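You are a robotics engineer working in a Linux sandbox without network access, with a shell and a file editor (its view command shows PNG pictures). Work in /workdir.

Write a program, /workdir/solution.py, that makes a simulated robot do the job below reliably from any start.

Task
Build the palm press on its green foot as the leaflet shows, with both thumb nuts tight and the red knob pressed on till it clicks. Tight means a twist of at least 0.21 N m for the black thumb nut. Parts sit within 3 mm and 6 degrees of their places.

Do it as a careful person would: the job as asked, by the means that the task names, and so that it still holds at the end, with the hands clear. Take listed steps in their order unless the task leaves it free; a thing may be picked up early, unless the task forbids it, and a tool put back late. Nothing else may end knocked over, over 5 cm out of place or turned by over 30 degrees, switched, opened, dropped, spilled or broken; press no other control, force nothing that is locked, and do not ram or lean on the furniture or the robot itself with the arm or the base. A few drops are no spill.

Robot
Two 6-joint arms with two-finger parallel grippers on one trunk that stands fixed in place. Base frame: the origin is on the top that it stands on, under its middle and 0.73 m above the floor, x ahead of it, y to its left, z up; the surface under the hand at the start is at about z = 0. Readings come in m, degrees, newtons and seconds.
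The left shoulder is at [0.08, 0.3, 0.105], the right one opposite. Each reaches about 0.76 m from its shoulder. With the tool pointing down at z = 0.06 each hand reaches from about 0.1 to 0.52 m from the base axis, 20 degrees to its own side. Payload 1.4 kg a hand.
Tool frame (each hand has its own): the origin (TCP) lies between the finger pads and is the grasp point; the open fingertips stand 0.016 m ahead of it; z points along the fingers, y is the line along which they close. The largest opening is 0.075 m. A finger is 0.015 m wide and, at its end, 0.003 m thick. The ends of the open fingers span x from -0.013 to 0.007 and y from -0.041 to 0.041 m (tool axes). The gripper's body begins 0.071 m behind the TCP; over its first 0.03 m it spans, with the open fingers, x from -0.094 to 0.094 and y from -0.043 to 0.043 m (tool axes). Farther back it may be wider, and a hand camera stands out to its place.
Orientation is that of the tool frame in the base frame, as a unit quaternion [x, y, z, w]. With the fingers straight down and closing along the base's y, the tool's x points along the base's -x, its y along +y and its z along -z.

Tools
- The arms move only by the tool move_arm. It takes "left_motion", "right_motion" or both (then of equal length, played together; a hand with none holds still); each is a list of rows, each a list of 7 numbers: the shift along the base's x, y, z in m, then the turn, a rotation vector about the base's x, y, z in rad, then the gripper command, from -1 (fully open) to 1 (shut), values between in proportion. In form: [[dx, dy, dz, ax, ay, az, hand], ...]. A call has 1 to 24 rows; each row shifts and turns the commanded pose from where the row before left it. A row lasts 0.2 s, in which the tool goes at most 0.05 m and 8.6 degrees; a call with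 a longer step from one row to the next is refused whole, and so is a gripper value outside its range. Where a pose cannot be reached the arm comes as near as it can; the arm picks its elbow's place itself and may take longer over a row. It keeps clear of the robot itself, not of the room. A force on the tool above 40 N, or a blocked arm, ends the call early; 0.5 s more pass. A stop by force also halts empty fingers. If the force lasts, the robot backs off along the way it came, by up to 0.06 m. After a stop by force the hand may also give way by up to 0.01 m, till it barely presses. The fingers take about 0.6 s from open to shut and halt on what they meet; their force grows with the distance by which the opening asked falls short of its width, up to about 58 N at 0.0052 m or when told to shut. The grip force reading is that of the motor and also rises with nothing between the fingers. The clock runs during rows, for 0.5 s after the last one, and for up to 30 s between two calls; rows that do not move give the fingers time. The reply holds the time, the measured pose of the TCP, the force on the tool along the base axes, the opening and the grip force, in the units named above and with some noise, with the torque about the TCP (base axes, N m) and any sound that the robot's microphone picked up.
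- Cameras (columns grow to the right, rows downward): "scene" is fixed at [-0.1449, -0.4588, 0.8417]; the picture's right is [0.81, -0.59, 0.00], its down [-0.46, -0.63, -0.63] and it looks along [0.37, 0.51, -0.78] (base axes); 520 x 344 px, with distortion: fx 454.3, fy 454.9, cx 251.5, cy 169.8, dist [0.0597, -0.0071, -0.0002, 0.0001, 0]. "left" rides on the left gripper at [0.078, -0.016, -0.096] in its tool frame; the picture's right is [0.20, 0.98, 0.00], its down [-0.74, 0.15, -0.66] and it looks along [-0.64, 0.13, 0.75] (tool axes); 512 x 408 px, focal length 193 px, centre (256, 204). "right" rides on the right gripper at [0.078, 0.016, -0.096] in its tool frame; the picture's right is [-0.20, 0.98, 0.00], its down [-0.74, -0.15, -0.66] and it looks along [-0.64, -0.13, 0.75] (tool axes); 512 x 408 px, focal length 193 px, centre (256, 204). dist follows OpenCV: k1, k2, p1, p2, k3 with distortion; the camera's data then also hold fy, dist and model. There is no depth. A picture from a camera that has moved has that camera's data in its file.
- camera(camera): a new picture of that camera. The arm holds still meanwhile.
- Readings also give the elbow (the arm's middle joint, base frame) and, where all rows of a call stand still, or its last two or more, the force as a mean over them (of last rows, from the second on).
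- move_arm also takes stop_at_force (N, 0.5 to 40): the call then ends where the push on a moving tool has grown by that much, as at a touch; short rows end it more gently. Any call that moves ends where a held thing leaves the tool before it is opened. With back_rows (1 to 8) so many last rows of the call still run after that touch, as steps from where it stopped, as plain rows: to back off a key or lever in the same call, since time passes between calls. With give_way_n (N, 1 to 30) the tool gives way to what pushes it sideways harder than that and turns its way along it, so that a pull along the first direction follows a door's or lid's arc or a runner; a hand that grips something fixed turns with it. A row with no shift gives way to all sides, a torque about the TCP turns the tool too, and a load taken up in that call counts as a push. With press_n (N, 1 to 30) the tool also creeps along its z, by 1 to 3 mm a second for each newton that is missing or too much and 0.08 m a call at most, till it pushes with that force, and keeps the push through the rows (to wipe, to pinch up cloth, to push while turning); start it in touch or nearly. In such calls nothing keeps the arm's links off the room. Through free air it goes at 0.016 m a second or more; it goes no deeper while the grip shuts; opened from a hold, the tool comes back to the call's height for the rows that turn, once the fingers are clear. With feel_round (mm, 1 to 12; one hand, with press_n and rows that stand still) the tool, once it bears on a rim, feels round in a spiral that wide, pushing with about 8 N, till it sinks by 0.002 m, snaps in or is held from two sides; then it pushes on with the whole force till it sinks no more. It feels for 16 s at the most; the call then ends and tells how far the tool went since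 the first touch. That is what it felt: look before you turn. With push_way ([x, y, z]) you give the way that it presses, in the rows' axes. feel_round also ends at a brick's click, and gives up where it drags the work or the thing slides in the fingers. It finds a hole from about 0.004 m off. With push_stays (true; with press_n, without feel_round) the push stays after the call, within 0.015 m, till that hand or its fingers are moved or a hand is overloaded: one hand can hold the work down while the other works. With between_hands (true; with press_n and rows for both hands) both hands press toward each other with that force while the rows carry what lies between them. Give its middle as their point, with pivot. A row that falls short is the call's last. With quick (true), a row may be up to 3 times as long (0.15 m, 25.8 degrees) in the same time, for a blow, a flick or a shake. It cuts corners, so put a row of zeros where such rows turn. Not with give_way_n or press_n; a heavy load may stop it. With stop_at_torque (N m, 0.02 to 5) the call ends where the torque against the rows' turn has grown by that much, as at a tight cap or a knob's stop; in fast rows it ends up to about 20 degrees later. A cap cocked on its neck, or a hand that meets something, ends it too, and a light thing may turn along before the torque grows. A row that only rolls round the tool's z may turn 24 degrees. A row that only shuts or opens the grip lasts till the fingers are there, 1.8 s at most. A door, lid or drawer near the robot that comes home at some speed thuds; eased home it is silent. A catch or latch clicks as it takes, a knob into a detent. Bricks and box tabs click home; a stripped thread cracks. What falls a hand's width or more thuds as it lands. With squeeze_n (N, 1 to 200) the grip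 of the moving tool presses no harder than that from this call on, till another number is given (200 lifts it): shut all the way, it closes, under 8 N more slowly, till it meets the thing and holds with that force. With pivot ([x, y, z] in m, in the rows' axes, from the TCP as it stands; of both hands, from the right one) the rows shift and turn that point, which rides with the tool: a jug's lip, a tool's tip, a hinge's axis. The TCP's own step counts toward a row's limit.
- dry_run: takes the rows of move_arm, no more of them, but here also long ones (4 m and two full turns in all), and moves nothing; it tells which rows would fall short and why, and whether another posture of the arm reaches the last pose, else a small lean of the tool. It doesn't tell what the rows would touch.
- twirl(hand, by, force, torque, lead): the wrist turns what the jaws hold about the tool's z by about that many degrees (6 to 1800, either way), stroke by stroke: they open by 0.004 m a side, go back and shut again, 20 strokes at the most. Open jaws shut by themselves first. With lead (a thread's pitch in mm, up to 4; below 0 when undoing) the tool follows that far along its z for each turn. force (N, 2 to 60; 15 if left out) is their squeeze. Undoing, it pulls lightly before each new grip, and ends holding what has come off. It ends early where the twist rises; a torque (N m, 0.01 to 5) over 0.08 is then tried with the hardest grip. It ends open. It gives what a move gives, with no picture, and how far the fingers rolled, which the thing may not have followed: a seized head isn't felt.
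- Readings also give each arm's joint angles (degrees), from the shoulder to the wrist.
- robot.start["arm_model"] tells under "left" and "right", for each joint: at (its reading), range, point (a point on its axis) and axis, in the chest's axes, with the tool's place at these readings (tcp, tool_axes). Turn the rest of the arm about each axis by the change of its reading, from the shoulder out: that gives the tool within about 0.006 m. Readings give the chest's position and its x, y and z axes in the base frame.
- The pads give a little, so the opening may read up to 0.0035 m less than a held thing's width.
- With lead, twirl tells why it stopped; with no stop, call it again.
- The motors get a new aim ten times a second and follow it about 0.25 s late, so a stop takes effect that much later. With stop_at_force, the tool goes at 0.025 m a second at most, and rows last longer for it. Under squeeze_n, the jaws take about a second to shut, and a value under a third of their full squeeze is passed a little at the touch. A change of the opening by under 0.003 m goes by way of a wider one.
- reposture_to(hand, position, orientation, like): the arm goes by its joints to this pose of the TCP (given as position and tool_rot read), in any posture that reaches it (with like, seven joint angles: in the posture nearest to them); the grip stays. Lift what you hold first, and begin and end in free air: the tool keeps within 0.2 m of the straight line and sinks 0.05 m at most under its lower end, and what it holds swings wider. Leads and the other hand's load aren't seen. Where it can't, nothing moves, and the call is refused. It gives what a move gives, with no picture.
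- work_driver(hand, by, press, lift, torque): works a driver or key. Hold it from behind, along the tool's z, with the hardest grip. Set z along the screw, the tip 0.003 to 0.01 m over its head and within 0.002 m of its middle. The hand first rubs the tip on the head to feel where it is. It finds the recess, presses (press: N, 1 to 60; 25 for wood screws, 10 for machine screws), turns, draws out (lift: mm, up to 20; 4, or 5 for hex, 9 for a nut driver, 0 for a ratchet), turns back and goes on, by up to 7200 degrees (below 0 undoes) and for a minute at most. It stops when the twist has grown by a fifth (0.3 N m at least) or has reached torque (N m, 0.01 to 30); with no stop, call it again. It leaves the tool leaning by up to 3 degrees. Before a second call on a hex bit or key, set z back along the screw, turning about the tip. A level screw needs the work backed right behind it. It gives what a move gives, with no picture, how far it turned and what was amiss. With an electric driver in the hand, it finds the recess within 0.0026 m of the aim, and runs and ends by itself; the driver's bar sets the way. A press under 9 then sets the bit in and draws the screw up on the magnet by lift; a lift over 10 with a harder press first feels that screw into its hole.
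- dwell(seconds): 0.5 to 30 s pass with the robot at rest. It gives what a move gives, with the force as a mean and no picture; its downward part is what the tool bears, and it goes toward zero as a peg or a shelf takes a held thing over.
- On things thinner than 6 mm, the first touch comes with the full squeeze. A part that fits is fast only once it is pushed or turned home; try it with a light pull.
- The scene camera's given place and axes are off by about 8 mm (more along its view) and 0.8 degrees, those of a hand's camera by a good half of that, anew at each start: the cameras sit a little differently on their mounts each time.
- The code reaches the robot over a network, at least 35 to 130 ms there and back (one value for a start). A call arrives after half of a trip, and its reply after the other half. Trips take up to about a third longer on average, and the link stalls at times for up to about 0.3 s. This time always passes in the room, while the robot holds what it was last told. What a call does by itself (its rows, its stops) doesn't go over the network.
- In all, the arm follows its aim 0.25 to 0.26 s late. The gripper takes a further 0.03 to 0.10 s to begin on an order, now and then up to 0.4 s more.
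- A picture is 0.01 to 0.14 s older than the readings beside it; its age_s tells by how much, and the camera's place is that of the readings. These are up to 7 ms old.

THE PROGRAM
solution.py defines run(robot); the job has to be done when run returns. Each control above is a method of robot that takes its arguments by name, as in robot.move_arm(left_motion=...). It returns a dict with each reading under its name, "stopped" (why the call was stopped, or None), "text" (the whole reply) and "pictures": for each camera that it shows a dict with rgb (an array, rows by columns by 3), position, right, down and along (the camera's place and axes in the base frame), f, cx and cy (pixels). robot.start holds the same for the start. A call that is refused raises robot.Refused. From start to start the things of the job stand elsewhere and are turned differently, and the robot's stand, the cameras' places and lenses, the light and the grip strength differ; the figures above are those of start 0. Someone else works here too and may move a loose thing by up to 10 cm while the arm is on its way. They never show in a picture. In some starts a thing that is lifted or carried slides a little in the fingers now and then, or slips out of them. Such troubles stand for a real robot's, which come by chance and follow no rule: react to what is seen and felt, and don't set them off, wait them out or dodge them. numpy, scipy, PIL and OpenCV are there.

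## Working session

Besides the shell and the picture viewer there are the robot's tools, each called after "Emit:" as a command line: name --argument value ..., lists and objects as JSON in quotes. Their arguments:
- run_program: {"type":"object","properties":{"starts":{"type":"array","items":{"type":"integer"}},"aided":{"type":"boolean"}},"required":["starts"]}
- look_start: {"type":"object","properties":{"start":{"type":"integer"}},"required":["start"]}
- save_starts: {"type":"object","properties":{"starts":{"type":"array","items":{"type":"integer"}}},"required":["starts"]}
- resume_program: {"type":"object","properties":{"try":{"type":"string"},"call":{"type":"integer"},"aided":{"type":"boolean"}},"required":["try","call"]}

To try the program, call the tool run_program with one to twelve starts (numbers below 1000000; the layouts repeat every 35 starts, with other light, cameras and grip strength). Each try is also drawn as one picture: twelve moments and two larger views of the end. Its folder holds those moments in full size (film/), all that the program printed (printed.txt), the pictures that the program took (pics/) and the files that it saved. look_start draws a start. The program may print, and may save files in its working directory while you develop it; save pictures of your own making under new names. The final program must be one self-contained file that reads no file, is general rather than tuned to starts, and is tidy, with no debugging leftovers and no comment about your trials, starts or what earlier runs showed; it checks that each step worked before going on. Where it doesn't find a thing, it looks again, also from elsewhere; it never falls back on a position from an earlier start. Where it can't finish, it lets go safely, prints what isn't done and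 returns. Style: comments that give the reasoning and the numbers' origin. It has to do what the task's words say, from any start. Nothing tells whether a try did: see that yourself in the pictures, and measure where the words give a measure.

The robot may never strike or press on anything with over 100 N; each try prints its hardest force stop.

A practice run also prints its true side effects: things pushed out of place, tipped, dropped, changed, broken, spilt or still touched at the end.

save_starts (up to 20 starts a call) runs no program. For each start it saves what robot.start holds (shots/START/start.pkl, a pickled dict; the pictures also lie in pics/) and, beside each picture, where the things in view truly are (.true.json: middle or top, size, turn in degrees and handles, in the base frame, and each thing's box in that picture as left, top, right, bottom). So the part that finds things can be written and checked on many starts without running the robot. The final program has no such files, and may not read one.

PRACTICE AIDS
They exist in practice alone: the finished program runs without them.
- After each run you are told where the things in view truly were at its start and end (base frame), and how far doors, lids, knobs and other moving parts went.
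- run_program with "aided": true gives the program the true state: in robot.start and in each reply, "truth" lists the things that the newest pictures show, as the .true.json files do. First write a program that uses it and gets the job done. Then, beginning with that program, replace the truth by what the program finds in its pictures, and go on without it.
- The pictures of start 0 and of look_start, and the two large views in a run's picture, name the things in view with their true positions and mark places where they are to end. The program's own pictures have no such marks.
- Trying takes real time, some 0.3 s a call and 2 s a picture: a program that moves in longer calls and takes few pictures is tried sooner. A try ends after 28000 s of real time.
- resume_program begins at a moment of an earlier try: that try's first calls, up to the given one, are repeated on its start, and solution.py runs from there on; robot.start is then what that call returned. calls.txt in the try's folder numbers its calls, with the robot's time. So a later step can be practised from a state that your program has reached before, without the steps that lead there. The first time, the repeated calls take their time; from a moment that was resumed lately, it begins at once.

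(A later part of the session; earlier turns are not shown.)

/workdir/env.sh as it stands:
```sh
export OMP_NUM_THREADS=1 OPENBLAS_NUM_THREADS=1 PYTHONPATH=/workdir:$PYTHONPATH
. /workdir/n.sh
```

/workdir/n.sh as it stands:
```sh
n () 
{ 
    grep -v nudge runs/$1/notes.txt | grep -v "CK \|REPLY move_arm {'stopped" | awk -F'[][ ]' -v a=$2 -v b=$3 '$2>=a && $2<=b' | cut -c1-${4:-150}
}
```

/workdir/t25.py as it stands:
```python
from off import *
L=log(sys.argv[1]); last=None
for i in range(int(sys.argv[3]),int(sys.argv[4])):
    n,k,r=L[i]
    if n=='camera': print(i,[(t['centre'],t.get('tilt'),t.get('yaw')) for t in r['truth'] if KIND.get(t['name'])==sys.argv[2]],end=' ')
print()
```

Emit:
run_program --starts '[36,37,38,40,43,44,55,56,57,58,60,66]' --aided true

```text
start 36: the program ran to its end; ended at 1245 s after 751 calls; force stops 0; side effects: none; picture: runs/031_start36/film.png
truly, at the start (base frame, m): brass nest die middle [0.366, 0.085, 0.01], turned 47.0 degrees; spacer sleeve middle [0.144, 0.042, 0.038], turned -66.0 degrees; spacer sleeve middle [0.124, 0.106, 0.038], turned -23.0 degrees; green press bridge middle [0.184, -0.149, 0.012], turned -107.0 degrees; steel ram middle [0.316, -0.026, 0.051], turned -81.0 degrees; black thumb nut middle [0.378, 0.241, 0.008], turned 60.0 degrees; black thumb nut middle [0.332, 0.145, 0.008], turned -8.0 degrees; red palm knob middle [0.208, -0.005, 0.016], turned -171.0 degrees; big plunger middle [0.337, 0.433, 0.016], turned -60.0 degrees; big plunger middle [0.299, 0.433, 0.016], turned -130.0 degrees; short steel spring coils middle [0.337, 0.477, 0.016], slid to 0.0 (shut 0.0, open 0.007); big plunger middle [0.261, 0.433, 0.016], turned 160.0 degrees; short steel spring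 middle [0.337, 0.477, 0.009], turned 90.0 degrees; spring and plunger holder middle [0.28, 0.455, 0.006], turned -90.0 degrees; ram holder middle [0.33, -0.105, 0.019], turned -90.0 degrees; short steel spring middle [0.299, 0.477, 0.009], turned 90.0 degrees
truly, at the end (base frame, m): brass nest die middle [0.23, 0.11, 0.02], turned -4.0 degrees; spacer sleeve middle [0.23, 0.06, 0.056], turned -77.0 degrees; spacer sleeve middle [0.23, 0.16, 0.056], turned -34.0 degrees; green press bridge middle [0.23, 0.11, 0.105], turned -90.0 degrees; steel ram middle [0.23, 0.111, 0.106], turned -63.0 degrees; black thumb nut middle [0.23, 0.06, 0.116], turned -12.0 degrees; black thumb nut middle [0.23, 0.16, 0.116], turned -15.0 degrees; red palm knob middle [0.23, 0.111, 0.162], turned -148.0 degrees; big plunger middle [0.299, 0.433, 0.016], turned -130.0 degrees; big plunger middle [0.337, 0.433, 0.016], turned -60.0 degrees; big plunger middle [0.261, 0.433, 0.016], turned 160.0 degrees; big plunger middle [0.223, 0.433, 0.016], turned 90.0 degrees; spring and plunger holder middle [0.28, 0.455, 0.006], turned -90.0 degrees; ram holder middle [0.33, -0.105, 0.019], turned -90.0 degrees; palm press leaflet middle [0.551, 0.079, 0.133], turned -96.0 degrees
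truly, parts that move: short steel spring coils slides from 0 (shut) to 7 (open) mm: 0 at the start, 0 to 0 on the way, 0 at the end; return spring coils slides from 0 (shut) to 14 (open) mm: 0 at the start, 0 to 3.2 on the way, 1.2 at the end
the knob does not go in
the knob does not go in
The press is built, both nuts are tight and the knob has clicked.

start 37: the program ran to its end; ended at 1080 s after 634 calls; force stops 0; side effects: none; picture: runs/031_start37/film.png
truly, at the start (base frame, m): brass nest die middle [0.446, 0.204, 0.01], turned 62.0 degrees; spacer sleeve middle [0.216, 0.094, 0.038], turned 55.0 degrees; spacer sleeve middle [0.394, 0.349, 0.038], turned -110.0 degrees; green press bridge middle [0.254, -0.248, 0.012], turned 114.0 degrees; return spring middle [0.378, 0.112, 0.008], turned 163.0 degrees; steel ram middle [0.451, 0.093, 0.051], turned -101.0 degrees; black thumb nut middle [0.354, -0.022, 0.008], turned -138.0 degrees; black thumb nut middle [0.231, 0.364, 0.008], turned -104.0 degrees; red palm knob middle [0.244, -0.033, 0.016], turned -18.0 degrees; big plunger middle [0.387, 0.433, 0.016], turned -60.0 degrees; big plunger middle [0.349, 0.433, 0.016], turned -130.0 degrees; big plunger middle [0.311, 0.433, 0.016], turned 160.0 degrees; return spring coils middle [0.378, 0.112, 0.023], slid to 0.0 (shut 0.0, open 0.014); spring and plunger holder middle [0.33, 0.455, 0.006], turned -90.0 degrees; short steel spring coils middle [0.387, 0.477, 0.016], slid to 0.0 (shut 0.0, open 0.007); big plunger middle [0.273, 0.433, 0.016], turned 90.0 degrees
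truly, at the end (base frame, m): brass nest die middle [0.28, 0.111, 0.02], turned -20.0 degrees; spacer sleeve middle [0.279, 0.16, 0.056], turned 116.0 degrees; spacer sleeve middle [0.28, 0.061, 0.056], turned -164.0 degrees; green press bridge middle [0.28, 0.11, 0.105], turned -90.0 degrees; return spring middle [0.28, 0.109, 0.116], turned 135.0 degrees; steel ram middle [0.28, 0.11, 0.106], turned -92.0 degrees; black thumb nut middle [0.28, 0.06, 0.116], turned -142.0 degrees; black thumb nut middle [0.28, 0.16, 0.116], turned -132.0 degrees; red palm knob middle [0.281, 0.11, 0.162], turned 3.0 degrees; return spring coils middle [0.28, 0.109, 0.13], slid to 0.0011 (shut 0.0, open 0.014); big plunger middle [0.311, 0.433, 0.016], turned 160.0 degrees; big plunger middle [0.349, 0.433, 0.016], turned -130.0 degrees; big plunger middle [0.273, 0.433, 0.016], turned 90.0 degrees; big plunger middle [0.387, 0.433, 0.016], turned -60.0 degrees; spring and plunger holder middle [0.33, 0.455, 0.006], turned -90.0 degrees; ram holder middle [0.38, -0.105, 0.019], turned -90.0 degrees
truly, parts that move: return spring coils slides from 0 (shut) to 14 (open) mm: 0 at the start, 0 to 8 on the way, 1.1 at the end; short steel spring coils slides from 0 (shut) to 7 (open) mm: 0 at the start, 0 to 0 on the way, 0 at the end
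the left hand does not get where it is sent
The press is built, both nuts are tight and the knob has clicked.

start 38: the program ran to its end; ended at 1606 s after 935 calls; force stops 0; side effects: none; picture: runs/031_start38/film.png
truly, at the start (base frame, m): brass nest die middle [0.167, -0.069, 0.01], turned 137.0 degrees; spacer sleeve middle [0.386, -0.042, 0.038], turned 96.0 degrees; spacer sleeve middle [0.456, 0.336, 0.038], turned -4.0 degrees; green press bridge middle [0.248, -0.224, 0.012], turned 176.0 degrees; steel ram middle [0.368, 0.137, 0.051], turned 127.0 degrees; black thumb nut middle [0.253, -0.092, 0.008], turned 121.0 degrees; black thumb nut middle [0.315, -0.101, 0.008], turned 174.0 degrees; red palm knob middle [0.431, 0.042, 0.016], turned -89.0 degrees; big plunger middle [0.387, 0.383, 0.016], turned -60.0 degrees; big plunger middle [0.349, 0.383, 0.016], turned -130.0 degrees; big plunger middle [0.311, 0.383, 0.016], turned 160.0 degrees; short steel spring coils middle [0.387, 0.427, 0.016], slid to 0.0 (shut 0.0, open 0.007); spring and plunger holder middle [0.33, 0.405, 0.006], turned -90.0 degrees; short steel spring middle [0.387, 0.427, 0.009], turned 90.0 degrees; short steel spring coils middle [0.349, 0.427, 0.016], slid to 0.0 (shut 0.0, open 0.007); ram holder middle [0.38, -0.155, 0.019], turned -90.0 degrees
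truly, at the end (base frame, m): spacer sleeve middle [0.28, 0.11, 0.055], turned -34.0 degrees; green press bridge middle [0.28, 0.06, 0.105], turned -90.0 degrees; black thumb nut middle [0.28, 0.01, 0.116], turned 103.0 degrees; big plunger middle [0.311, 0.383, 0.016], turned 160.0 degrees; big plunger middle [0.349, 0.383, 0.016], turned -130.0 degrees; big plunger middle [0.273, 0.383, 0.016], turned 90.0 degrees; big plunger middle [0.387, 0.383, 0.016], turned -60.0 degrees; spring and plunger holder middle [0.33, 0.405, 0.006], turned -90.0 degrees; ram holder middle [0.38, -0.155, 0.019], turned -90.0 degrees
truly, parts that move: short steel spring coils slides from 0 (shut) to 7 (open) mm: 0 at the start, 0 to 0 on the way, 0 at the end; return spring coils slides from 0 (shut) to 14 (open) mm: 0 at the start, 0 to 6.5 on the way, 0 at the end
the right hand does not get where it is sent
the ram is not where it was expected
the right hand does not get where it is sent
the right hand does not get where it is sent
the ram is not where it was expected
Stopped, as the ram is nowhere to be seen. Not fitted: ram, knob.

start 40: the program ran to its end; ended at 2506 s after 1618 calls; force stops 0; side effects: none; picture: runs/031_start40/film.png
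truly, at the start (base frame, m): brass nest die middle [0.137, 0.132, 0.01], turned 138.0 degrees; spacer sleeve middle [0.333, 0.016, 0.038], turned 108.0 degrees; spacer sleeve middle [0.241, 0.266, 0.038], turned -156.0 degrees; green press bridge middle [0.235, -0.317, 0.012], turned 109.0 degrees; steel ram middle [0.088, -0.023, 0.051], turned 20.0 degrees; black thumb nut middle [0.166, 0.058, 0.008], turned -41.0 degrees; red palm knob middle [0.248, -0.15, 0.016], turned 45.0 degrees; big plunger middle [0.337, 0.383, 0.016], turned -60.0 degrees; big plunger middle [0.299, 0.383, 0.016], turned -130.0 degrees; short steel spring coils middle [0.337, 0.427, 0.016], slid to 0.0 (shut 0.0, open 0.007); short steel spring middle [0.337, 0.427, 0.009], turned 90.0 degrees; ram holder middle [0.33, -0.155, 0.019], turned -90.0 degrees; big plunger middle [0.261, 0.383, 0.016], turned 160.0 degrees; short steel spring coils middle [0.299, 0.427, 0.016], slid to 0.0 (shut 0.0, open 0.007); spring and plunger holder middle [0.28, 0.405, 0.006], turned -90.0 degrees; short steel spring middle [0.299, 0.427, 0.009], turned 90.0 degrees
truly, at the end (base frame, m): brass nest die middle [0.23, 0.06, 0.02], turned 31.0 degrees; spacer sleeve middle [0.23, 0.009, 0.056], turned 120.0 degrees; green press bridge middle [0.229, 0.06, 0.097], turned -90.0 degrees; return spring middle [0.228, 0.078, 0.117], turned 37.0 degrees; steel ram middle [0.23, 0.059, 0.106], turned -73.0 degrees; black thumb nut middle [0.23, 0.01, 0.116], turned 169.0 degrees; black thumb nut middle [0.23, 0.11, 0.116], turned -134.0 degrees; red palm knob middle [0.231, 0.057, 0.162], turned 49.0 degrees; return spring coils middle [0.228, 0.078, 0.131], slid to 0.001 (shut 0.0, open 0.014);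 big plunger middle [0.337, 0.383, 0.016], turned -60.0 degrees; big plunger middle [0.299, 0.383, 0.016], turned -130.0 degrees; big plunger middle [0.261, 0.383, 0.016], turned 160.0 degrees; big plunger middle [0.223, 0.383, 0.016], turned 90.0 degrees; spring and plunger holder middle [0.28, 0.405, 0.006], turned -90.0 degrees; ram holder middle [0.33, -0.155, 0.019], turned -90.0 degrees; set of cord locks leaflet middle [0.494, 0.6, 0.133], turned -90.0 degrees
truly, parts that move: short steel spring coils slides from 0 (shut) to 7 (open) mm: 0 at the start, 0 to 0 on the way, 0 at the end; return spring coils slides from 0 (shut) to 14 (open) mm: 0 at the start, 0 to 4.6 on the way, 1 at the end
right arm: stopped in row 5 (right hand): the held thing left the tool; the commanded pose is now the measured one
the bridge has slipped out of the fingers
the ram sticks above its seat
left arm: stopped in row 11 (left hand): the held thing left the tool; the commanded pose is now the measured one
the ram has slipped out of the fingers
the knob has moved
the knob has moved
the right hand does not get where it is sent
the right hand does not get where it is sent
right arm: stopped in row 5 (right hand): the held thing left the tool; the commanded pose is now the measured one
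the ram has slipped out of the fingers
the right hand does not get where it is sent
right arm: stopped in row 17 (right hand): the held thing left the tool; the commanded pose is now the measured one
the ram has slipped out of the fingers
the right hand does not get where it is sent
the left hand does not get where it is sent
the left hand does not get where it is sent
the right hand does not get where it is sent
the right hand does not get where it is sent
the right hand does not get where it is sent
the right hand does not get where it is sent
the ram does not seem to sit right
the knob does not go in
the knob does not go in
the knob does not go in
the knob does not go in
the knob does not go in
The press is built, both nuts are tight and the knob has clicked.

start 43: the program ran to its end; ended at 1238 s after 717 calls; force stops 0; side effects: none; picture: runs/031_start43/film.png
truly, at the start (base frame, m): brass nest die middle [0.373, 0.118, 0.01], turned 60.0 degrees; spacer sleeve middle [0.205, 0.373, 0.038], turned 146.0 degrees; spacer sleeve middle [0.268, 0.157, 0.038], turned 159.0 degrees; green press bridge middle [0.118, 0.091, 0.012], turned -113.0 degrees; steel ram middle [0.394, -0.022, 0.051], turned -61.0 degrees; black thumb nut middle [0.401, 0.265, 0.008], turned -53.0 degrees; black thumb nut middle [0.275, 0.322, 0.008], turned -102.0 degrees; red palm knob middle [0.336, -0.179, 0.016], turned -42.0 degrees; big plunger middle [0.387, 0.383, 0.016], turned -60.0 degrees; big plunger middle [0.349, 0.383, 0.016], turned -130.0 degrees; big plunger middle [0.311, 0.383, 0.016], turned 160.0 degrees; short steel spring coils middle [0.387, 0.427, 0.016], slid to 0.0 (shut 0.0, open 0.007); spring and plunger holder middle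 [0.33, 0.405, 0.006], turned -90.0 degrees; short steel spring middle [0.387, 0.427, 0.009], turned 90.0 degrees; short steel spring coils middle [0.349, 0.427, 0.016], slid to 0.0 (shut 0.0, open 0.007); short steel spring middle [0.349, 0.427, 0.009], turned 90.0 degrees
truly, at the end (base frame, m): brass nest die middle [0.28, 0.06, 0.02], turned 8.0 degrees; spacer sleeve middle [0.28, 0.01, 0.056], turned 18.0 degrees; spacer sleeve middle [0.28, 0.11, 0.056], turned 159.0 degrees; green press bridge middle [0.28, 0.06, 0.105], turned -90.0 degrees; return spring middle [0.279, 0.06, 0.116], turned 38.0 degrees; steel ram middle [0.28, 0.061, 0.106], turned -61.0 degrees; black thumb nut middle [0.28, 0.01, 0.116], turned -130.0 degrees; black thumb nut middle [0.28, 0.11, 0.116], turned -129.0 degrees; red palm knob middle [0.28, 0.061, 0.162], turned -3.0 degrees; return spring coils middle [0.279, 0.06, 0.13], slid to 0.0012 (shut 0.0, open 0.014); big plunger middle [0.311, 0.383, 0.016], turned 160.0 degrees; big plunger middle [0.349, 0.383, 0.016], turned -130.0 degrees; big plunger middle [0.273, 0.383, 0.016], turned 90.0 degrees; big plunger middle [0.387, 0.383, 0.016], turned -60.0 degrees; spring and plunger holder middle [0.33, 0.405, 0.006], turned -90.0 degrees; palm press leaflet middle [0.564, 0.126, 0.133], turned -86.0 degrees
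truly, parts that move: short steel spring coils slides from 0 (shut) to 7 (open) mm: 0 at the start, 0 to 0 on the way, 0 at the end; return spring coils slides from 0 (shut) to 14 (open) mm: 0 at the start, 0 to 3.3 on the way, 1.2 at the end
the ram does not go in
The press is built, both nuts are tight and the knob has clicked.

start 44: the program ran to its end; ended at 1368 s after 784 calls; force stops 0; side effects: none; picture: runs/031_start44/film.png
truly, at the start (base frame, m): brass nest die middle [0.209, 0.186, 0.01], turned -65.0 degrees; spacer sleeve middle [0.304, 0.156, 0.038], turned 137.0 degrees; spacer sleeve middle [0.255, 0.271, 0.038], turned -145.0 degrees; green press bridge middle [0.069, 0.146, 0.012], turned -88.0 degrees; return spring middle [0.165, -0.119, 0.008], turned 40.0 degrees; steel ram middle [0.307, 0.11, 0.051], turned 0.0 degrees; black thumb nut middle [0.248, -0.096, 0.008], turned -116.0 degrees; black thumb nut middle [0.2, 0.283, 0.008], turned 47.0 degrees; red palm knob middle [0.127, 0.017, 0.016], turned 85.0 degrees; big plunger middle [0.337, 0.383, 0.016], turned -60.0 degrees; big plunger middle [0.299, 0.383, 0.016], turned -130.0 degrees; short steel spring coils middle [0.337, 0.427, 0.016], slid to 0.0 (shut 0.0, open 0.007); short steel spring middle [0.337, 0.427, 0.009], turned 90.0 degrees; ram holder middle [0.33, -0.155, 0.019], turned -90.0 degrees; big plunger middle [0.261, 0.383, 0.016], turned 160.0 degrees; short steel spring coils middle [0.299, 0.427, 0.016], slid to 0.0 (shut 0.0, open 0.007)
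truly, at the end (base frame, m): brass nest die middle [0.231, 0.06, 0.02], turned -116.0 degrees; spacer sleeve middle [0.23, 0.01, 0.055], turned 106.0 degrees; spacer sleeve middle [0.231, 0.11, 0.056], turned 134.0 degrees; green press bridge middle [0.23, 0.06, 0.105], turned -90.0 degrees; return spring middle [0.23, 0.062, 0.116], turned 48.0 degrees; steel ram middle [0.23, 0.06, 0.106], turned -12.0 degrees; black thumb nut middle [0.23, 0.01, 0.116], turned -128.0 degrees; black thumb nut middle [0.23, 0.11, 0.116], turned -19.0 degrees; red palm knob middle [0.23, 0.06, 0.162], turned 114.0 degrees; big plunger middle [0.337, 0.383, 0.016], turned -60.0 degrees; big plunger middle [0.299, 0.383, 0.016], turned -130.0 degrees; return spring coils middle [0.23, 0.062, 0.13], slid to 0.0012 (shut 0.0, open 0.014); big plunger middle [0.261, 0.383, 0.016], turned 160.0 degrees; big plunger middle [0.223, 0.383, 0.016], turned 90.0 degrees; ram holder middle [0.33, -0.155, 0.019], turned -90.0 degrees; spring and plunger holder middle [0.28, 0.405, 0.006], turned -90.0 degrees
truly, parts that move: short steel spring coils slides from 0 (shut) to 7 (open) mm: 0 at the start, 0 to 0 on the way, 0 at the end; return spring coils slides from 0 (shut) to 14 (open) mm: 0 at the start, 0 to 6.4 on the way, 1.2 at the end
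the bridge has slid in the fingers
the bridge is not seen in the fingers
left arm: stopped in row 4 (left hand): the held thing left the tool; the commanded pose is now the measured one
the bridge has slipped out of the fingers
the bridge is not seen in the fingers
left arm: stopped in row 4 (left hand): the held thing left the tool; the commanded pose is now the measured one
the bridge has slipped out of the fingers
The press is built, both nuts are tight and the knob has clicked.

start 55: the program ran to its end; ended at 1071 s after 620 calls; force stops 0; side effects: none; picture: runs/031_start55/film.png
truly, at the start (base frame, m): brass nest die middle [0.411, 0.13, 0.01], turned 86.0 degrees; spacer sleeve middle [0.365, 0.023, 0.038], turned -138.0 degrees; spacer sleeve middle [0.143, 0.034, 0.038], turned 154.0 degrees; green press bridge middle [0.166, -0.107, 0.012], turned -150.0 degrees; return spring middle [0.192, 0.202, 0.008], turned 156.0 degrees; steel ram middle [0.424, -0.043, 0.051], turned -113.0 degrees; black thumb nut middle [0.213, 0.002, 0.008], turned 95.0 degrees; black thumb nut middle [0.364, 0.222, 0.008], turned -18.0 degrees; red palm knob middle [0.244, -0.276, 0.016], turned 89.0 degrees; big plunger middle [0.387, 0.383, 0.016], turned -60.0 degrees; big plunger middle [0.349, 0.383, 0.016], turned -130.0 degrees; big plunger middle [0.311, 0.383, 0.016], turned 160.0 degrees; short steel spring coils middle [0.387, 0.427, 0.016], slid to 0.0 (shut 0.0, open 0.007); spring and plunger holder middle [0.33, 0.405, 0.006], turned -90.0 degrees; short steel spring middle [0.387, 0.427, 0.009], turned 90.0 degrees; short steel spring coils middle [0.349, 0.427, 0.016], slid to 0.0 (shut 0.0, open 0.007)
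truly, at the end (base frame, m): brass nest die middle [0.279, 0.06, 0.02], turned 28.0 degrees; spacer sleeve middle [0.279, 0.11, 0.056], turned -125.0 degrees; spacer sleeve middle [0.28, 0.01, 0.056], turned 173.0 degrees; green press bridge middle [0.28, 0.06, 0.105], turned -90.0 degrees; return spring middle [0.28, 0.061, 0.116], turned 147.0 degrees; steel ram middle [0.28, 0.06, 0.106], turned -94.0 degrees; black thumb nut middle [0.28, 0.11, 0.116], turned 21.0 degrees; black thumb nut middle [0.28, 0.01, 0.116], turned -84.0 degrees; red palm knob middle [0.28, 0.06, 0.162], turned -171.0 degrees; return spring coils middle [0.28, 0.061, 0.13], slid to 0.0012 (shut 0.0, open 0.014); big plunger middle [0.311, 0.383, 0.016], turned 160.0 degrees; big plunger middle [0.349, 0.383, 0.016], turned -130.0 degrees; big plunger middle [0.273, 0.383, 0.016], turned 90.0 degrees; big plunger middle [0.387, 0.383, 0.016], turned -60.0 degrees; spring and plunger holder middle [0.33, 0.405, 0.006], turned -90.0 degrees; ram holder middle [0.38, -0.155, 0.019], turned -90.0 degrees
truly, parts that move: short steel spring coils slides from 0 (shut) to 7 (open) mm: 0 at the start, 0 to 0 on the way, 0 at the end; return spring coils slides from 0 (shut) to 14 (open) mm: 0 at the start, 0 to 3.3 on the way, 1.2 at the end
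The press is built, both nuts are tight and the knob has clicked.

start 56: the program ran to its end; ended at 1538 s after 889 calls; force stops 0; side effects: none; picture: runs/031_start56/film.png
truly, at the start (base frame, m): brass nest die middle [0.25, 0.134, 0.01], turned 88.0 degrees; spacer sleeve middle [0.339, 0.097, 0.038], turned -29.0 degrees; spacer sleeve middle [0.41, 0.093, 0.038], turned -169.0 degrees; green press bridge middle [0.11, -0.131, 0.012], turned 139.0 degrees; return spring middle [0.337, -0.07, 0.008], turned 18.0 degrees; steel ram middle [0.417, -0.319, 0.051], turned -165.0 degrees; black thumb nut middle [0.34, -0.02, 0.008], turned 176.0 degrees; black thumb nut middle [0.367, -0.168, 0.008], turned -116.0 degrees; red palm knob middle [0.292, -0.223, 0.016], turned -43.0 degrees; big plunger middle [0.387, 0.283, 0.016], turned -60.0 degrees; short steel spring coils middle [0.387, 0.327, 0.016], slid to 0.0 (shut 0.0, open 0.007); big plunger middle [0.349, 0.283, 0.016], turned -130.0 degrees; short steel spring middle [0.387, 0.327, 0.009], turned 90.0 degrees; ram holder middle [0.38, -0.255, 0.019], turned -90.0 degrees; short steel spring coils middle [0.349, 0.327, 0.016], slid to 0.0 (shut 0.0, open 0.007); short steel spring middle [0.349, 0.327, 0.009], turned 90.0 degrees
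truly, at the end (base frame, m): 
truly, parts that move: short steel spring coils slides from 0 (shut) to 7 (open) mm: 0 at the start, 0 to 0 on the way, 0 at the end; return spring coils slides from 0 (shut) to 14 (open) mm: 0 at the start, 0 to 2.9 on the way, 0 at the end
right arm: stopped in row 8 (right hand): the held thing left the tool; the commanded pose is now the measured one
the die has slipped out of the fingers
the left hand does not get where it is sent
the spring does not seem to sit right
the knob does not go in
The press is built, both nuts are tight and the knob has clicked.

start 57: the program ran to its end; ended at 1348 s after 730 calls; force stops 0; side effects: none; picture: runs/031_start57/film.png
truly, at the start (base frame, m): brass nest die middle [0.276, 0.213, 0.01], turned -162.0 degrees; spacer sleeve middle [0.203, 0.021, 0.038], turned 53.0 degrees; spacer sleeve middle [0.441, 0.198, 0.038], turned -45.0 degrees; green press bridge middle [0.338, 0.251, 0.012], turned -84.0 degrees; return spring middle [0.198, 0.067, 0.008], turned 94.0 degrees; steel ram middle [0.332, 0.14, 0.051], turned 93.0 degrees; black thumb nut middle [0.444, 0.33, 0.008], turned -141.0 degrees; black thumb nut middle [0.317, 0.01, 0.008], turned 77.0 degrees; red palm knob middle [0.268, -0.106, 0.016], turned -41.0 degrees; big plunger middle [0.387, 0.433, 0.016], turned -60.0 degrees; big plunger middle [0.349, 0.433, 0.016], turned -130.0 degrees; big plunger middle [0.311, 0.433, 0.016], turned 160.0 degrees; spring and plunger holder middle [0.33, 0.455, 0.006], turned -90.0 degrees; short steel spring coils middle [0.387, 0.477, 0.016], slid to 0.0 (shut 0.0, open 0.007); big plunger middle [0.273, 0.433, 0.016], turned 90.0 degrees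; short steel spring coils middle [0.349, 0.477, 0.016], slid to 0.0 (shut 0.0, open 0.007)
truly, at the end (base frame, m): brass nest die middle [0.28, 0.11, 0.02], turned 0.0 degrees; spacer sleeve middle [0.279, 0.06, 0.056], turned 63.0 degrees; spacer sleeve middle [0.279, 0.16, 0.055], turned -55.0 degrees; green press bridge middle [0.279, 0.11, 0.105], turned -90.0 degrees; return spring middle [0.279, 0.109, 0.116], turned 131.0 degrees; steel ram middle [0.28, 0.11, 0.106], turned 32.0 degrees; black thumb nut middle [0.28, 0.06, 0.116], turned 116.0 degrees; black thumb nut middle [0.28, 0.16, 0.116], turned 59.0 degrees; red palm knob middle [0.28, 0.11, 0.162], turned -22.0 degrees; return spring coils middle [0.279, 0.109, 0.13], slid to 0.0012 (shut 0.0, open 0.014); big plunger middle [0.349, 0.433, 0.016], turned -130.0 degrees; big plunger middle [0.273, 0.433, 0.016], turned 90.0 degrees; big plunger middle [0.387, 0.433, 0.016], turned -60.0 degrees; spring and plunger holder middle [0.33, 0.455, 0.006], turned -90.0 degrees; ram holder middle [0.38, -0.105, 0.019], turned -90.0 degrees
truly, parts that move: short steel spring coils slides from 0 (shut) to 7 (open) mm: 0 at the start, 0 to 0 on the way, 0 at the end; return spring coils slides from 0 (shut) to 14 (open) mm: 0 at the start, 0 to 5.1 on the way, 1.2 at the end
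right arm: stopped in row 8 (right hand): the held thing left the tool; the commanded pose is now the measured one
the nut has slipped out of the fingers
the nut does not seem to sit right
the ram does not seem to sit right
The press is built, both nuts are tight and the knob has clicked.

start 58: the program ran to its end; ended at 1058 s after 588 calls; force stops 0; side effects: none; picture: runs/031_start58/film.png
truly, at the start (base frame, m): brass nest die middle [0.358, -0.358, 0.01], turned -64.0 degrees; spacer sleeve middle [0.308, -0.308, 0.038], turned 27.0 degrees; spacer sleeve middle [0.203, -0.162, 0.038], turned -106.0 degrees; return spring middle [0.066, -0.587, 0.008], turned -155.0 degrees; steel ram middle [0.292, -0.447, 0.051], turned -153.0 degrees; black thumb nut middle [0.363, -0.177, 0.008], turned 33.0 degrees; black thumb nut middle [0.072, -0.143, 0.008], turned 55.0 degrees; red palm knob middle [0.262, -0.634, 0.016], turned -5.0 degrees; set of cord locks leaflet middle [0.498, 0.251, 0.133], turned -91.0 degrees; palm press leaflet middle [0.528, -0.236, 0.133], turned -81.0 degrees; red barrel tray middle [0.265, 0.445, 0.006], turned -90.0 degrees; ram holder middle [0.33, -0.505, 0.019], turned -90.0 degrees; short steel spring coils middle [0.337, 0.077, 0.016], slid to 0.0 (shut 0.0, open 0.007); short steel spring middle [0.337, 0.077, 0.009], turned 90.0 degrees; big plunger middle [0.337, 0.033, 0.016], turned -60.0 degrees; spring and plunger holder middle [0.28, 0.055, 0.006], turned -90.0 degrees
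truly, at the end (base frame, m): brass nest die middle [0.23, -0.29, 0.02], turned -15.0 degrees; spacer sleeve middle [0.23, -0.34, 0.056], turned 75.0 degrees; spacer sleeve middle [0.23, -0.24, 0.055], turned -108.0 degrees; green press bridge middle [0.23, -0.29, 0.105], turned -90.0 degrees; return spring middle [0.229, -0.29, 0.116], turned -57.0 degrees; steel ram middle [0.23, -0.29, 0.106], turned -135.0 degrees; black thumb nut middle [0.23, -0.34, 0.116], turned -76.0 degrees; black thumb nut middle [0.23, -0.24, 0.116], turned 17.0 degrees; red palm knob middle [0.23, -0.29, 0.162], turned 64.0 degrees; return spring coils middle [0.229, -0.29, 0.13], slid to 0.0012 (shut 0.0, open 0.014); palm press leaflet middle [0.528, -0.236, 0.133], turned -81.0 degrees; set of cord locks leaflet middle [0.498, 0.251, 0.133], turned -91.0 degrees; ram holder middle [0.33, -0.505, 0.019], turned -90.0 degrees
truly, parts that move: short steel spring coils slides from 0 (shut) to 7 (open) mm: 0 at the start, 0 to 0 on the way, 0 at the end; return spring coils slides from 0 (shut) to 14 (open) mm: 0 at the start, 0 to 4.8 on the way, 1.2 at the end
The press is built, both nuts are tight and the knob has clicked.

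start 60: the program ran to its end; ended at 626 s after 382 calls; force stops 0; side effects: none; picture: runs/031_start60/film.png
truly, at the start (base frame, m): brass nest die middle [0.489, 0.376, 0.01], turned 54.0 degrees; spacer sleeve middle [0.127, 0.219, 0.038], turned -85.0 degrees; spacer sleeve middle [0.295, 0.336, 0.038], turned -108.0 degrees; green press bridge middle [0.16, 0.02, 0.012], turned -14.0 degrees; return spring middle [0.41, 0.282, 0.008], turned -76.0 degrees; steel ram middle [0.159, 0.17, 0.051], turned -36.0 degrees; black thumb nut middle [0.355, 0.382, 0.008], turned 84.0 degrees; black thumb nut middle [0.147, 0.355, 0.008], turned 158.0 degrees; red palm knob middle [0.292, -0.193, 0.016], turned -156.0 degrees; return spring coils middle [0.41, 0.282, 0.023], slid to 0.0 (shut 0.0, open 0.014); big plunger middle [0.387, 0.483, 0.016], turned -60.0 degrees; big plunger middle [0.349, 0.483, 0.016], turned -130.0 degrees; big plunger middle [0.311, 0.483, 0.016], turned 160.0 degrees; big plunger middle [0.273, 0.483, 0.016], turned 90.0 degrees; spring and plunger holder middle [0.33, 0.505, 0.006], turned -90.0 degrees; short steel spring coils middle [0.387, 0.527, 0.016], slid to 0.0 (shut 0.0, open 0.007)
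truly, at the end (base frame, m): brass nest die middle [0.28, 0.16, 0.02], turned -36.0 degrees; spacer sleeve middle [0.121, 0.215, 0.038], turned -85.0 degrees; spacer sleeve middle [0.281, 0.11, 0.056], turned -153.0 degrees; green press bridge middle [0.16, 0.02, 0.012], turned -14.0 degrees; return spring middle [0.41, 0.282, 0.008], turned -76.0 degrees; steel ram middle [0.281, -0.025, 0.051], turned -71.0 degrees; black thumb nut middle [0.355, 0.382, 0.008], turned 84.0 degrees; black thumb nut middle [0.147, 0.355, 0.008], turned 158.0 degrees; red palm knob middle [0.292, -0.193, 0.016], turned -156.0 degrees; return spring coils middle [0.41, 0.282, 0.023], slid to 0.0 (shut 0.0, open 0.014); big plunger middle [0.311, 0.483, 0.016], turned 160.0 degrees; big plunger middle [0.349, 0.483, 0.016], turned -130.0 degrees; big plunger middle [0.273, 0.483, 0.016], turned 90.0 degrees; big plunger middle [0.387, 0.483, 0.016], turned -60.0 degrees; spring and plunger holder middle [0.33, 0.505, 0.006], turned -90.0 degrees; short steel spring coils middle [0.349, 0.527, 0.016], slid to 0.0 (shut 0.0, open 0.007)
truly, parts that move: return spring coils slides from 0 (shut) to 14 (open) mm: 0 at the start, 0 to 0 on the way, 0 at the end; short steel spring coils slides from 0 (shut) to 7 (open) mm: 0 at the start, 0 to 0 on the way, 0 at the end
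right arm: out of reach
right arm: out of reach
right arm: out of reach
left arm: out of reach
the sleeve is not seen in the fingers
the sleeve is not seen in the fingers
right arm: out of reach
right arm: out of reach
the right hand does not get where it is sent
right arm: out of reach
Stopped, as too many tries have failed. Not fitted: sleeve, bridge, nut, nut, spring, ram, knob.

start 66: the program ran to its end; ended at 1289 s after 757 calls; force stops 0; side effects: none; picture: runs/031_start66/film.png
truly, at the start (base frame, m): brass nest die middle [0.403, 0.097, 0.01], turned -122.0 degrees; spacer sleeve middle [0.351, 0.3, 0.038], turned 161.0 degrees; spacer sleeve middle [0.421, 0.171, 0.038], turned -98.0 degrees; green press bridge middle [0.177, -0.015, 0.012], turned 142.0 degrees; return spring middle [0.405, -0.134, 0.008], turned 6.0 degrees; steel ram middle [0.339, 0.014, 0.051], turned 94.0 degrees; black thumb nut middle [0.177, 0.149, 0.008], turned -56.0 degrees; black thumb nut middle [0.167, 0.26, 0.008], turned -5.0 degrees; red palm knob middle [0.195, -0.132, 0.016], turned 158.0 degrees; return spring coils middle [0.405, -0.134, 0.023], slid to 0.0 (shut 0.0, open 0.014); big plunger middle [0.387, 0.483, 0.016], turned -60.0 degrees; big plunger middle [0.349, 0.483, 0.016], turned -130.0 degrees; big plunger middle [0.311, 0.483, 0.016], turned 160.0 degrees; spring and plunger holder middle [0.33, 0.505, 0.006], turned -90.0 degrees; short steel spring coils middle [0.387, 0.527, 0.016], slid to 0.0 (shut 0.0, open 0.007); short steel spring coils middle [0.349, 0.527, 0.016], slid to 0.0 (shut 0.0, open 0.007)
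truly, at the end (base frame, m): brass nest die middle [0.279, 0.16, 0.02], turned -11.0 degrees; spacer sleeve middle [0.28, 0.111, 0.056], turned 120.0 degrees; spacer sleeve middle [0.28, 0.21, 0.056], turned -77.0 degrees; green press bridge middle [0.279, 0.16, 0.105], turned 90.0 degrees; return spring middle [0.279, 0.16, 0.116], turned 38.0 degrees; steel ram middle [0.28, 0.16, 0.106], turned 84.0 degrees; black thumb nut middle [0.28, 0.11, 0.116], turned -28.0 degrees; black thumb nut middle [0.28, 0.21, 0.116], turned 150.0 degrees; red palm knob middle [0.28, 0.16, 0.162], turned 179.0 degrees; return spring coils middle [0.279, 0.16, 0.13], slid to 0.0012 (shut 0.0, open 0.014); big plunger middle [0.311, 0.483, 0.016], turned 160.0 degrees; big plunger middle [0.273, 0.483, 0.016], turned 90.0 degrees; big plunger middle [0.349, 0.483, 0.016], turned -130.0 degrees; big plunger middle [0.387, 0.483, 0.016], turned -60.0 degrees; spring and plunger holder middle [0.33, 0.505, 0.006], turned -90.0 degrees
truly, parts that move: return spring coils slides from 0 (shut) to 14 (open) mm: 0 at the start, 0 to 5.6 on the way, 1.2 at the end; short steel spring coils slides from 0 (shut) to 7 (open) mm: 0 at the start, 0 to 0 on the way, 0 at the end
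the knob does not go in
the knob does not go in
The press is built, both nuts are tight and the knob has clicked.
```

```bash
cd /workdir && . ./env.sh; grep -n "TROUBLE\|grasp " runs/031_start38/notes.txt | cut -c1-150
```

```text
25:[91 125s] grasp die 0.643 right [ 0.  0. 23.] 30.000 True
52:[126 196s] grasp sleeve 0.872 right [ 0.  0. 50.] -20.000 True
73:[154 235s] grasp sleeve 0.868 left [ 0.  0. 50.] -20.000 True
104:[193 286s] grasp bridge 0.552 right [50.  0. 14.] -20.000 True
129:[226 329s] grasp nut 0.973 left [ 0.  0. 15.] -10.000 True
170:[358 586s] grasp nut 0.950 right [ 0.  0. 15.] -20.000 True
199:[391 628s] TROUBLE the right hand does not get where it is sent
204:[403 643s] grasp nut 0.955 right [ 0.  0. 15.] -20.000 True
274:[549 919s] grasp spring 0.968 right [-0.  0. 19.] -20.000 True
298:[580 959s] grasp ram 0.937 left [ 0.  0. 86.] -30.000 True
330:[619 1008s] TROUBLE the ram is not where it was expected
336:[635 1031s] grasp ram 0.730 right [-4.  0. 86.] -78.323 True
355:[662 1074s] TROUBLE the right hand does not get where it is sent
360:[675 1091s] grasp ram 0.712 right [-4.  0. 86.] -78.323 True
386:[707 1130s] TROUBLE the right hand does not get where it is sent
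391:[720 1148s] grasp ram 0.711 right [-4.  0. 86.] -78.323 True
415:[752 1187s] TROUBLE the ram is not where it was expected
```

View /workdir/runs/031_start38/film.png

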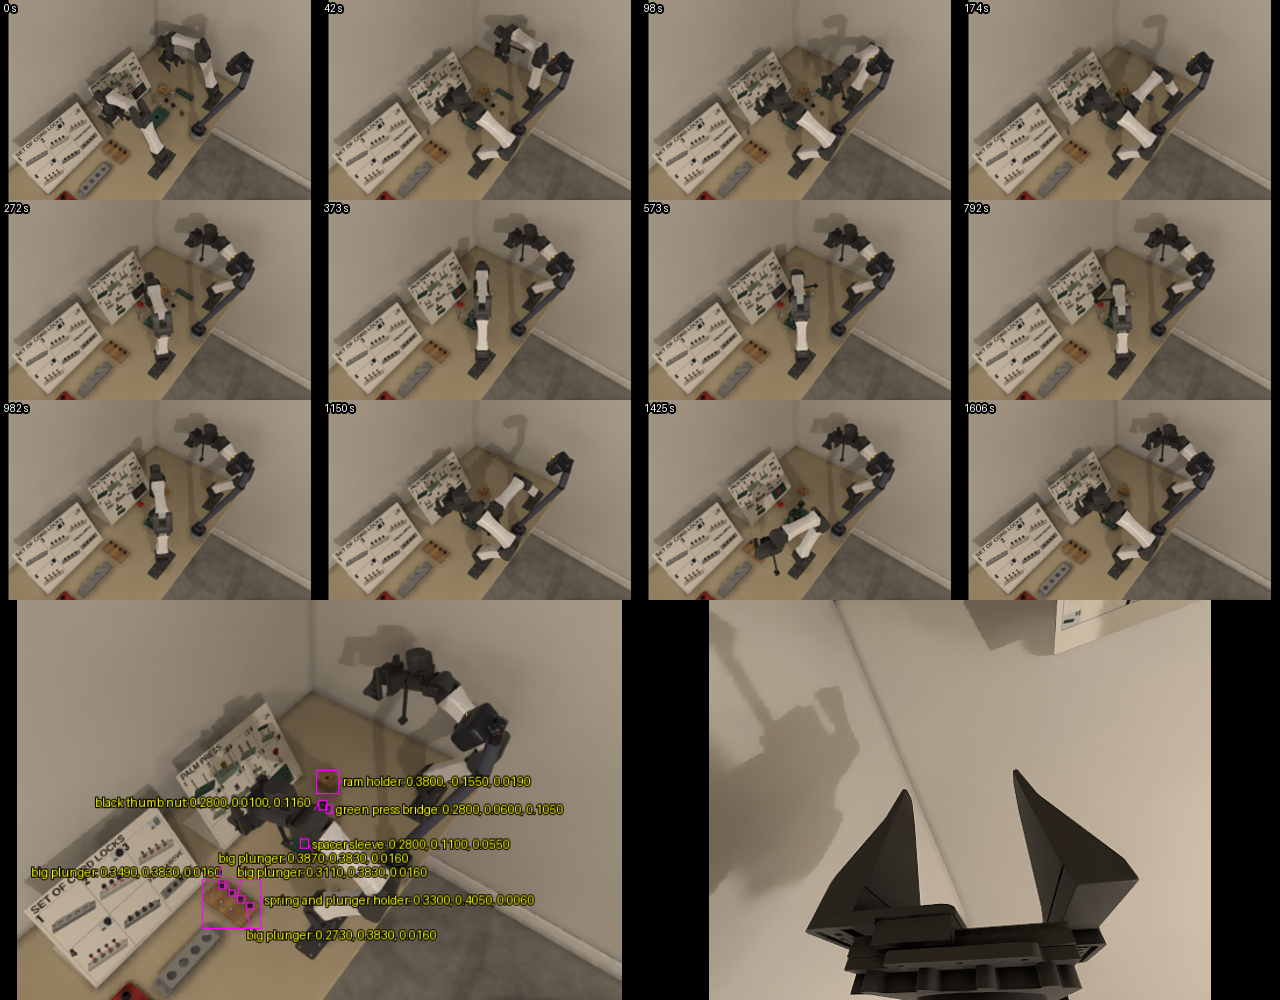

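```bash
cd /workdir && . ./env.sh && n 031_start38 580 800 170 | grep -v "nudge\|travel" | head -70; python3 t25.py 031_start38 ram 580 935 | cut -c1-2500
```

```text
[580 959s] measure spring [ 1.5 -0.1  0.1] 0.263 [([0.281, 0.06, 0.116], 0)]
[580 959s] grasp ram 0.937 left [ 0.  0. 86.] -30.000 True
[588 968s] measure ram [-0.4  0.3 -0.2] 0.427 [([0.368, 0.137, 0.051], 0)]
[591 973s] homed 1 [ 0.168 -0.07   0.205]
[592 975s] gripped ram 26.800 50.600
[594 976s] held ram [-2.4  0.5  0.2  0.5  1.7 -0. ] 0.434 [([0.365, 0.138, 0.076], 1)]
[597 980s] held ram [ 3.1  0.3 -0.   0.2 -2.   0. ] 0.374 [([0.279, 0.062, 0.202], 0)]
[599 982s] held ram [ 0.1 -0.   0.1 -0.  -0.1  0. ] 0.361 [([0.278, 0.064, 0.193], 1)]
[599 982s] receiver [-0.243 -0.502 -0.072]
[612 998s] not homed [ 1.103 -1.408  0.677] [[-0.136 -0.071  0.055  0.086 -0.195  0.05 ] [ 0.086 -0.114 -0.159 -0.521  0.114  0.26 ]]
[612 998s] hover [-1.452  1.762 63.323] [0.839 0.809 0.132]
[613 1000s] tap ram 0 7.380 [-0.7, 0.6, -0.4]
[614 1002s] home ram 0 5.471 [-0.5, 0.6, 0.4]
[615 1003s] home ram 4 -12.208 [-0.7, 0.7, -0.8]
[617 1006s] REPLY move_arm {'heard': 'thud'}
[619 1008s] measure ram [-3.  -2.6  0. ] 0.000 []
[619 1008s] TROUBLE the ram is not where it was expected
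[635 1031s] sighted ram [0.173 0.066 0.01 ] 0.099 0.297 0.235
[635 1031s] grasp ram 0.730 right [-4.  0. 86.] -78.323 True
[644 1050s] measure ram [ 0.3 -0.6 -0. ] 0.363 []
[649 1057s] homed 3 [ 0.178 -0.156  0.734]
[650 1058s] gripped ram 26.800 50.900
[652 1060s] held ram [ 0.2 -0.1 -0.6  0.1 -0.7 -0. ] 0.409 []
[656 1067s] held ram [-1.2 -0.2  0.1 -0.   1.  -0. ] 0.410 [([0.282, 0.055, 0.194], 3)]
[658 1068s] held ram [-0.6 -0.1  0.1 -0.   0.6 -0. ] 0.407 [([0.283, 0.056, 0.187], 2)]
[658 1068s] receiver [0. 0. 0.]
[662 1074s] not homed [0.726 2.898 5.889] [[ 0.083  0.012 -0.649 -0.103 -0.223 -0.025] [-0.005 -0.274 -0.402  0.32   0.077  0.   ]]
[662 1074s] TROUBLE the right hand does not get where it is sent
[669 1084s] held ram [-0.2  0.1  0.1 -0.   0.2  0. ] 0.479 []
[675 1091s] measure ram [ 1.9 -0.9  0.1] 0.354 []
[675 1091s] grasp ram 0.712 right [-4.  0. 86.] -78.323 True
[680 1094s] measure ram [-0.9  0.1 -0.1] 0.360 []
[685 1101s] homed 3 [ 0.206 -0.286 -0.032]
[686 1103s] gripped ram 26.600 51.200
[688 1105s] held ram [-0.8  0.1  0.9  0.2  0.6 -0. ] 0.390 []
[692 1112s] held ram [ 0.1  0.  -0.   0.1 -0.1 -0. ] 0.447 [([0.278, 0.056, 0.19], 3)]
[694 1114s] held ram [ 0.2 -0.1  0.  -0.  -0.1 -0. ] 0.444 [([0.279, 0.056, 0.185], 2)]
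[694 1114s] receiver [-0.289 -0.01  -0.224]
[707 1130s] not homed [-0.286  3.377  3.506] [[ 0.    -0.362  0.032 -0.089 -0.016  0.   ] [ 0.    -0.342 -0.528 -0.212 -0.05  -0.035]]
[707 1130s] TROUBLE the right hand does not get where it is sent
[714 1142s] held ram [-0.6  0.3 -0.   0.2  0.3 -0. ] 0.455 []
[720 1148s] measure ram [ 0.9 -0.7  0.1] 0.359 []
[720 1148s] grasp ram 0.711 right [-4.  0. 86.] -78.323 True
[725 1151s] measure ram [-0.1  0.2  0. ] 0.383 []
[728 1156s] homed 1 [-0.121  0.411  1.514]
[729 1157s] gripped ram 26.600 51.100
[731 1159s] held ram [-0.2 -0.2  0.4  0.   0.2 -0. ] 0.411 []
[735 1166s] held ram [-1.4 -0.8  0.1 -0.4  1.3 -0. ] 0.473 [([0.278, 0.056, 0.192], 3)]
[737 1168s] held ram [ 0.3 -0.1 -0.  -0.1 -0.3 -0. ] 0.475 [([0.276, 0.056, 0.182], 2)]
[737 1168s] receiver [ 0.176 -0.233 -0.032]
[746 1179s] homed 8 [0.403 0.243 1.297]
[746 1179s] hover [-0.587 -0.469 62.703] [-1.324  1.177  0.284]
[747 1181s] tap ram 0 9.230 [-0.3, -0.3, -1.4]
[748 1183s] home ram 0 -3.826 [0.2, 0.4, 1.3]
[752 1187s] measure ram [ 5.1  7.5 -0.2] 0.041 [([0.28, 0.06, 0.085], 0)]
[752 1187s] TROUBLE the ram is not where it was expected
580 [([0.368, 0.137, 0.051], 0, 127.0)] 588 [([0.368, 0.137, 0.051], 0, 127.0)] 594 [([0.365, 0.138, 0.076], 1, 127.0)] 597 [([0.279, 0.062, 0.202], 0, 107.0)] 599 [([0.278, 0.064, 0.193], 1, 107.0)] 619 [([0.171, 0.063, 0.011], 84, 103.0)] 625 [([0.171, 0.063, 0.011], 84, 103.0)] 629 [([0.171, 0.063, 0.011], 84, 103.0)] 635 [([0.171, 0.063, 0.011], 84, 103.0)] 644 [([0.171, 0.063, 0.011], 84, 103.0)] 652 [([0.172, 0.064, 0.038], 84, 105.0)] 656 [([0.282, 0.055, 0.194], 3, 56.0)] 658 [([0.283, 0.056, 0.187], 2, 55.0)] 669 [([0.165, 0.065, 0.018], 83, 118.0)] 675 [([0.172, 0.064, 0.011], 84, -163.0)] 680 [([0.172, 0.064, 0.011], 84, -163.0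)] 688 [([0.171, 0.063, 0.036], 84, -164.0)] 692 [([0.278, 0.056, 0.19], 3, 59.0)] 694 [([0.279, 0.056, 0.185], 2, 58.0)] 714 [([0.166, 0.063, 0.019], 83, -166.0)] 720 [([0.173, 0.063, 0.011], 84, -163.0)] 725 [([0.173, 0.063, 0.011], 84, -163.0)] 731 [([0.173, 0.064, 0.037], 84, -162.0)] 735 [([0.278, 0.056, 0.192], 3, 78.0)] 737 [([0.276, 0.056, 0.182], 2, 79.0)] 752 [([0.28, 0.06, 0.085], 0, 79.0)] 760 [([0.28, 0.06, 0.085], 0, 79.0)] 765 [([0.28, 0.06, 0.085], 0, 79.0)] 769 [([0.28, 0.06, 0.085], 0, 79.0)] 774 [([0.28, 0.06, 0.085], 0, 79.0)] 778 [([0.28, 0.06, 0.085], 0, 79.0)] 783 [([0.28, 0.06, 0.085], 0, 79.0)] 789 [([0.28, 0.06, 0.085], 0, 79.0)] 793 [([0.28, 0.06, 0.085], 0, 79.0)] 798 [([0.28, 0.06, 0.085], 0, 79.0)] 806 [([0.28, 0.06, 0.085], 0, 79.0)] 810 [([0.28, 0.06, 0.085], 0, 79.0)] 815 [([0.28, 0.06, 0.085], 0, 79.0)] 821 [([0.28, 0.06, 0.085], 0, 79.0)] 827 [([0.28, 0.06, 0.085], 0, 79.0)] 832 [([0.28, 0.06, 0.085], 0, 79.0)] 836 [([0.28, 0.06, 0.085], 0, 79.0)] 841 [([0.28, 0.06, 0.085], 0, 79.0)] 848 [([0.28, 0.06, 0.085], 0, 79.0)] 855 [([0.28, 0.06, 0.085], 0, 79.0)] 859 [([0.28, 0.06, 0.085], 0, 79.0)] 863 [([0.28, 0.06, 0.085], 0, 79.0)] 868 [([0.28, 0.06, 0.085], 0, 79.0)] 873 [([0.28, 0.06, 0.085], 0, 79.0)] 877 [([0.28, 0.06, 0.085], 0, 79.0)] 882 [([0.28, 0.06, 0.085], 0, 79.0)] 886 [([0.28, 0.06, 0.085], 0, 79.0)] 890 [([0.28, 0.06, 0.085], 0, 79.0)] 895 [([0.28, 0.06, 0.085], 0, 79.0)] 902 [([0.28, 0.06, 0.085], 0, 79.0)] 906 [([0.28, 0.06, 0.085], 0, 79.0)] 911 [([0.28, 0.06, 0.085], 0, 79.0)] 916 [([0.28, 0.06, 0.085], 0, 79.0)] 920 [([0.28, 0.06, 0.085], 0, 79.0)] 925 [([0.28, 0.06, 0.085], 0, 79.0)] 930 [([0.28, 0.06, 0.085], 0, 79.0)] 933 [([0.28, 0.06, 0.085], 0, 79.0)] 
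```

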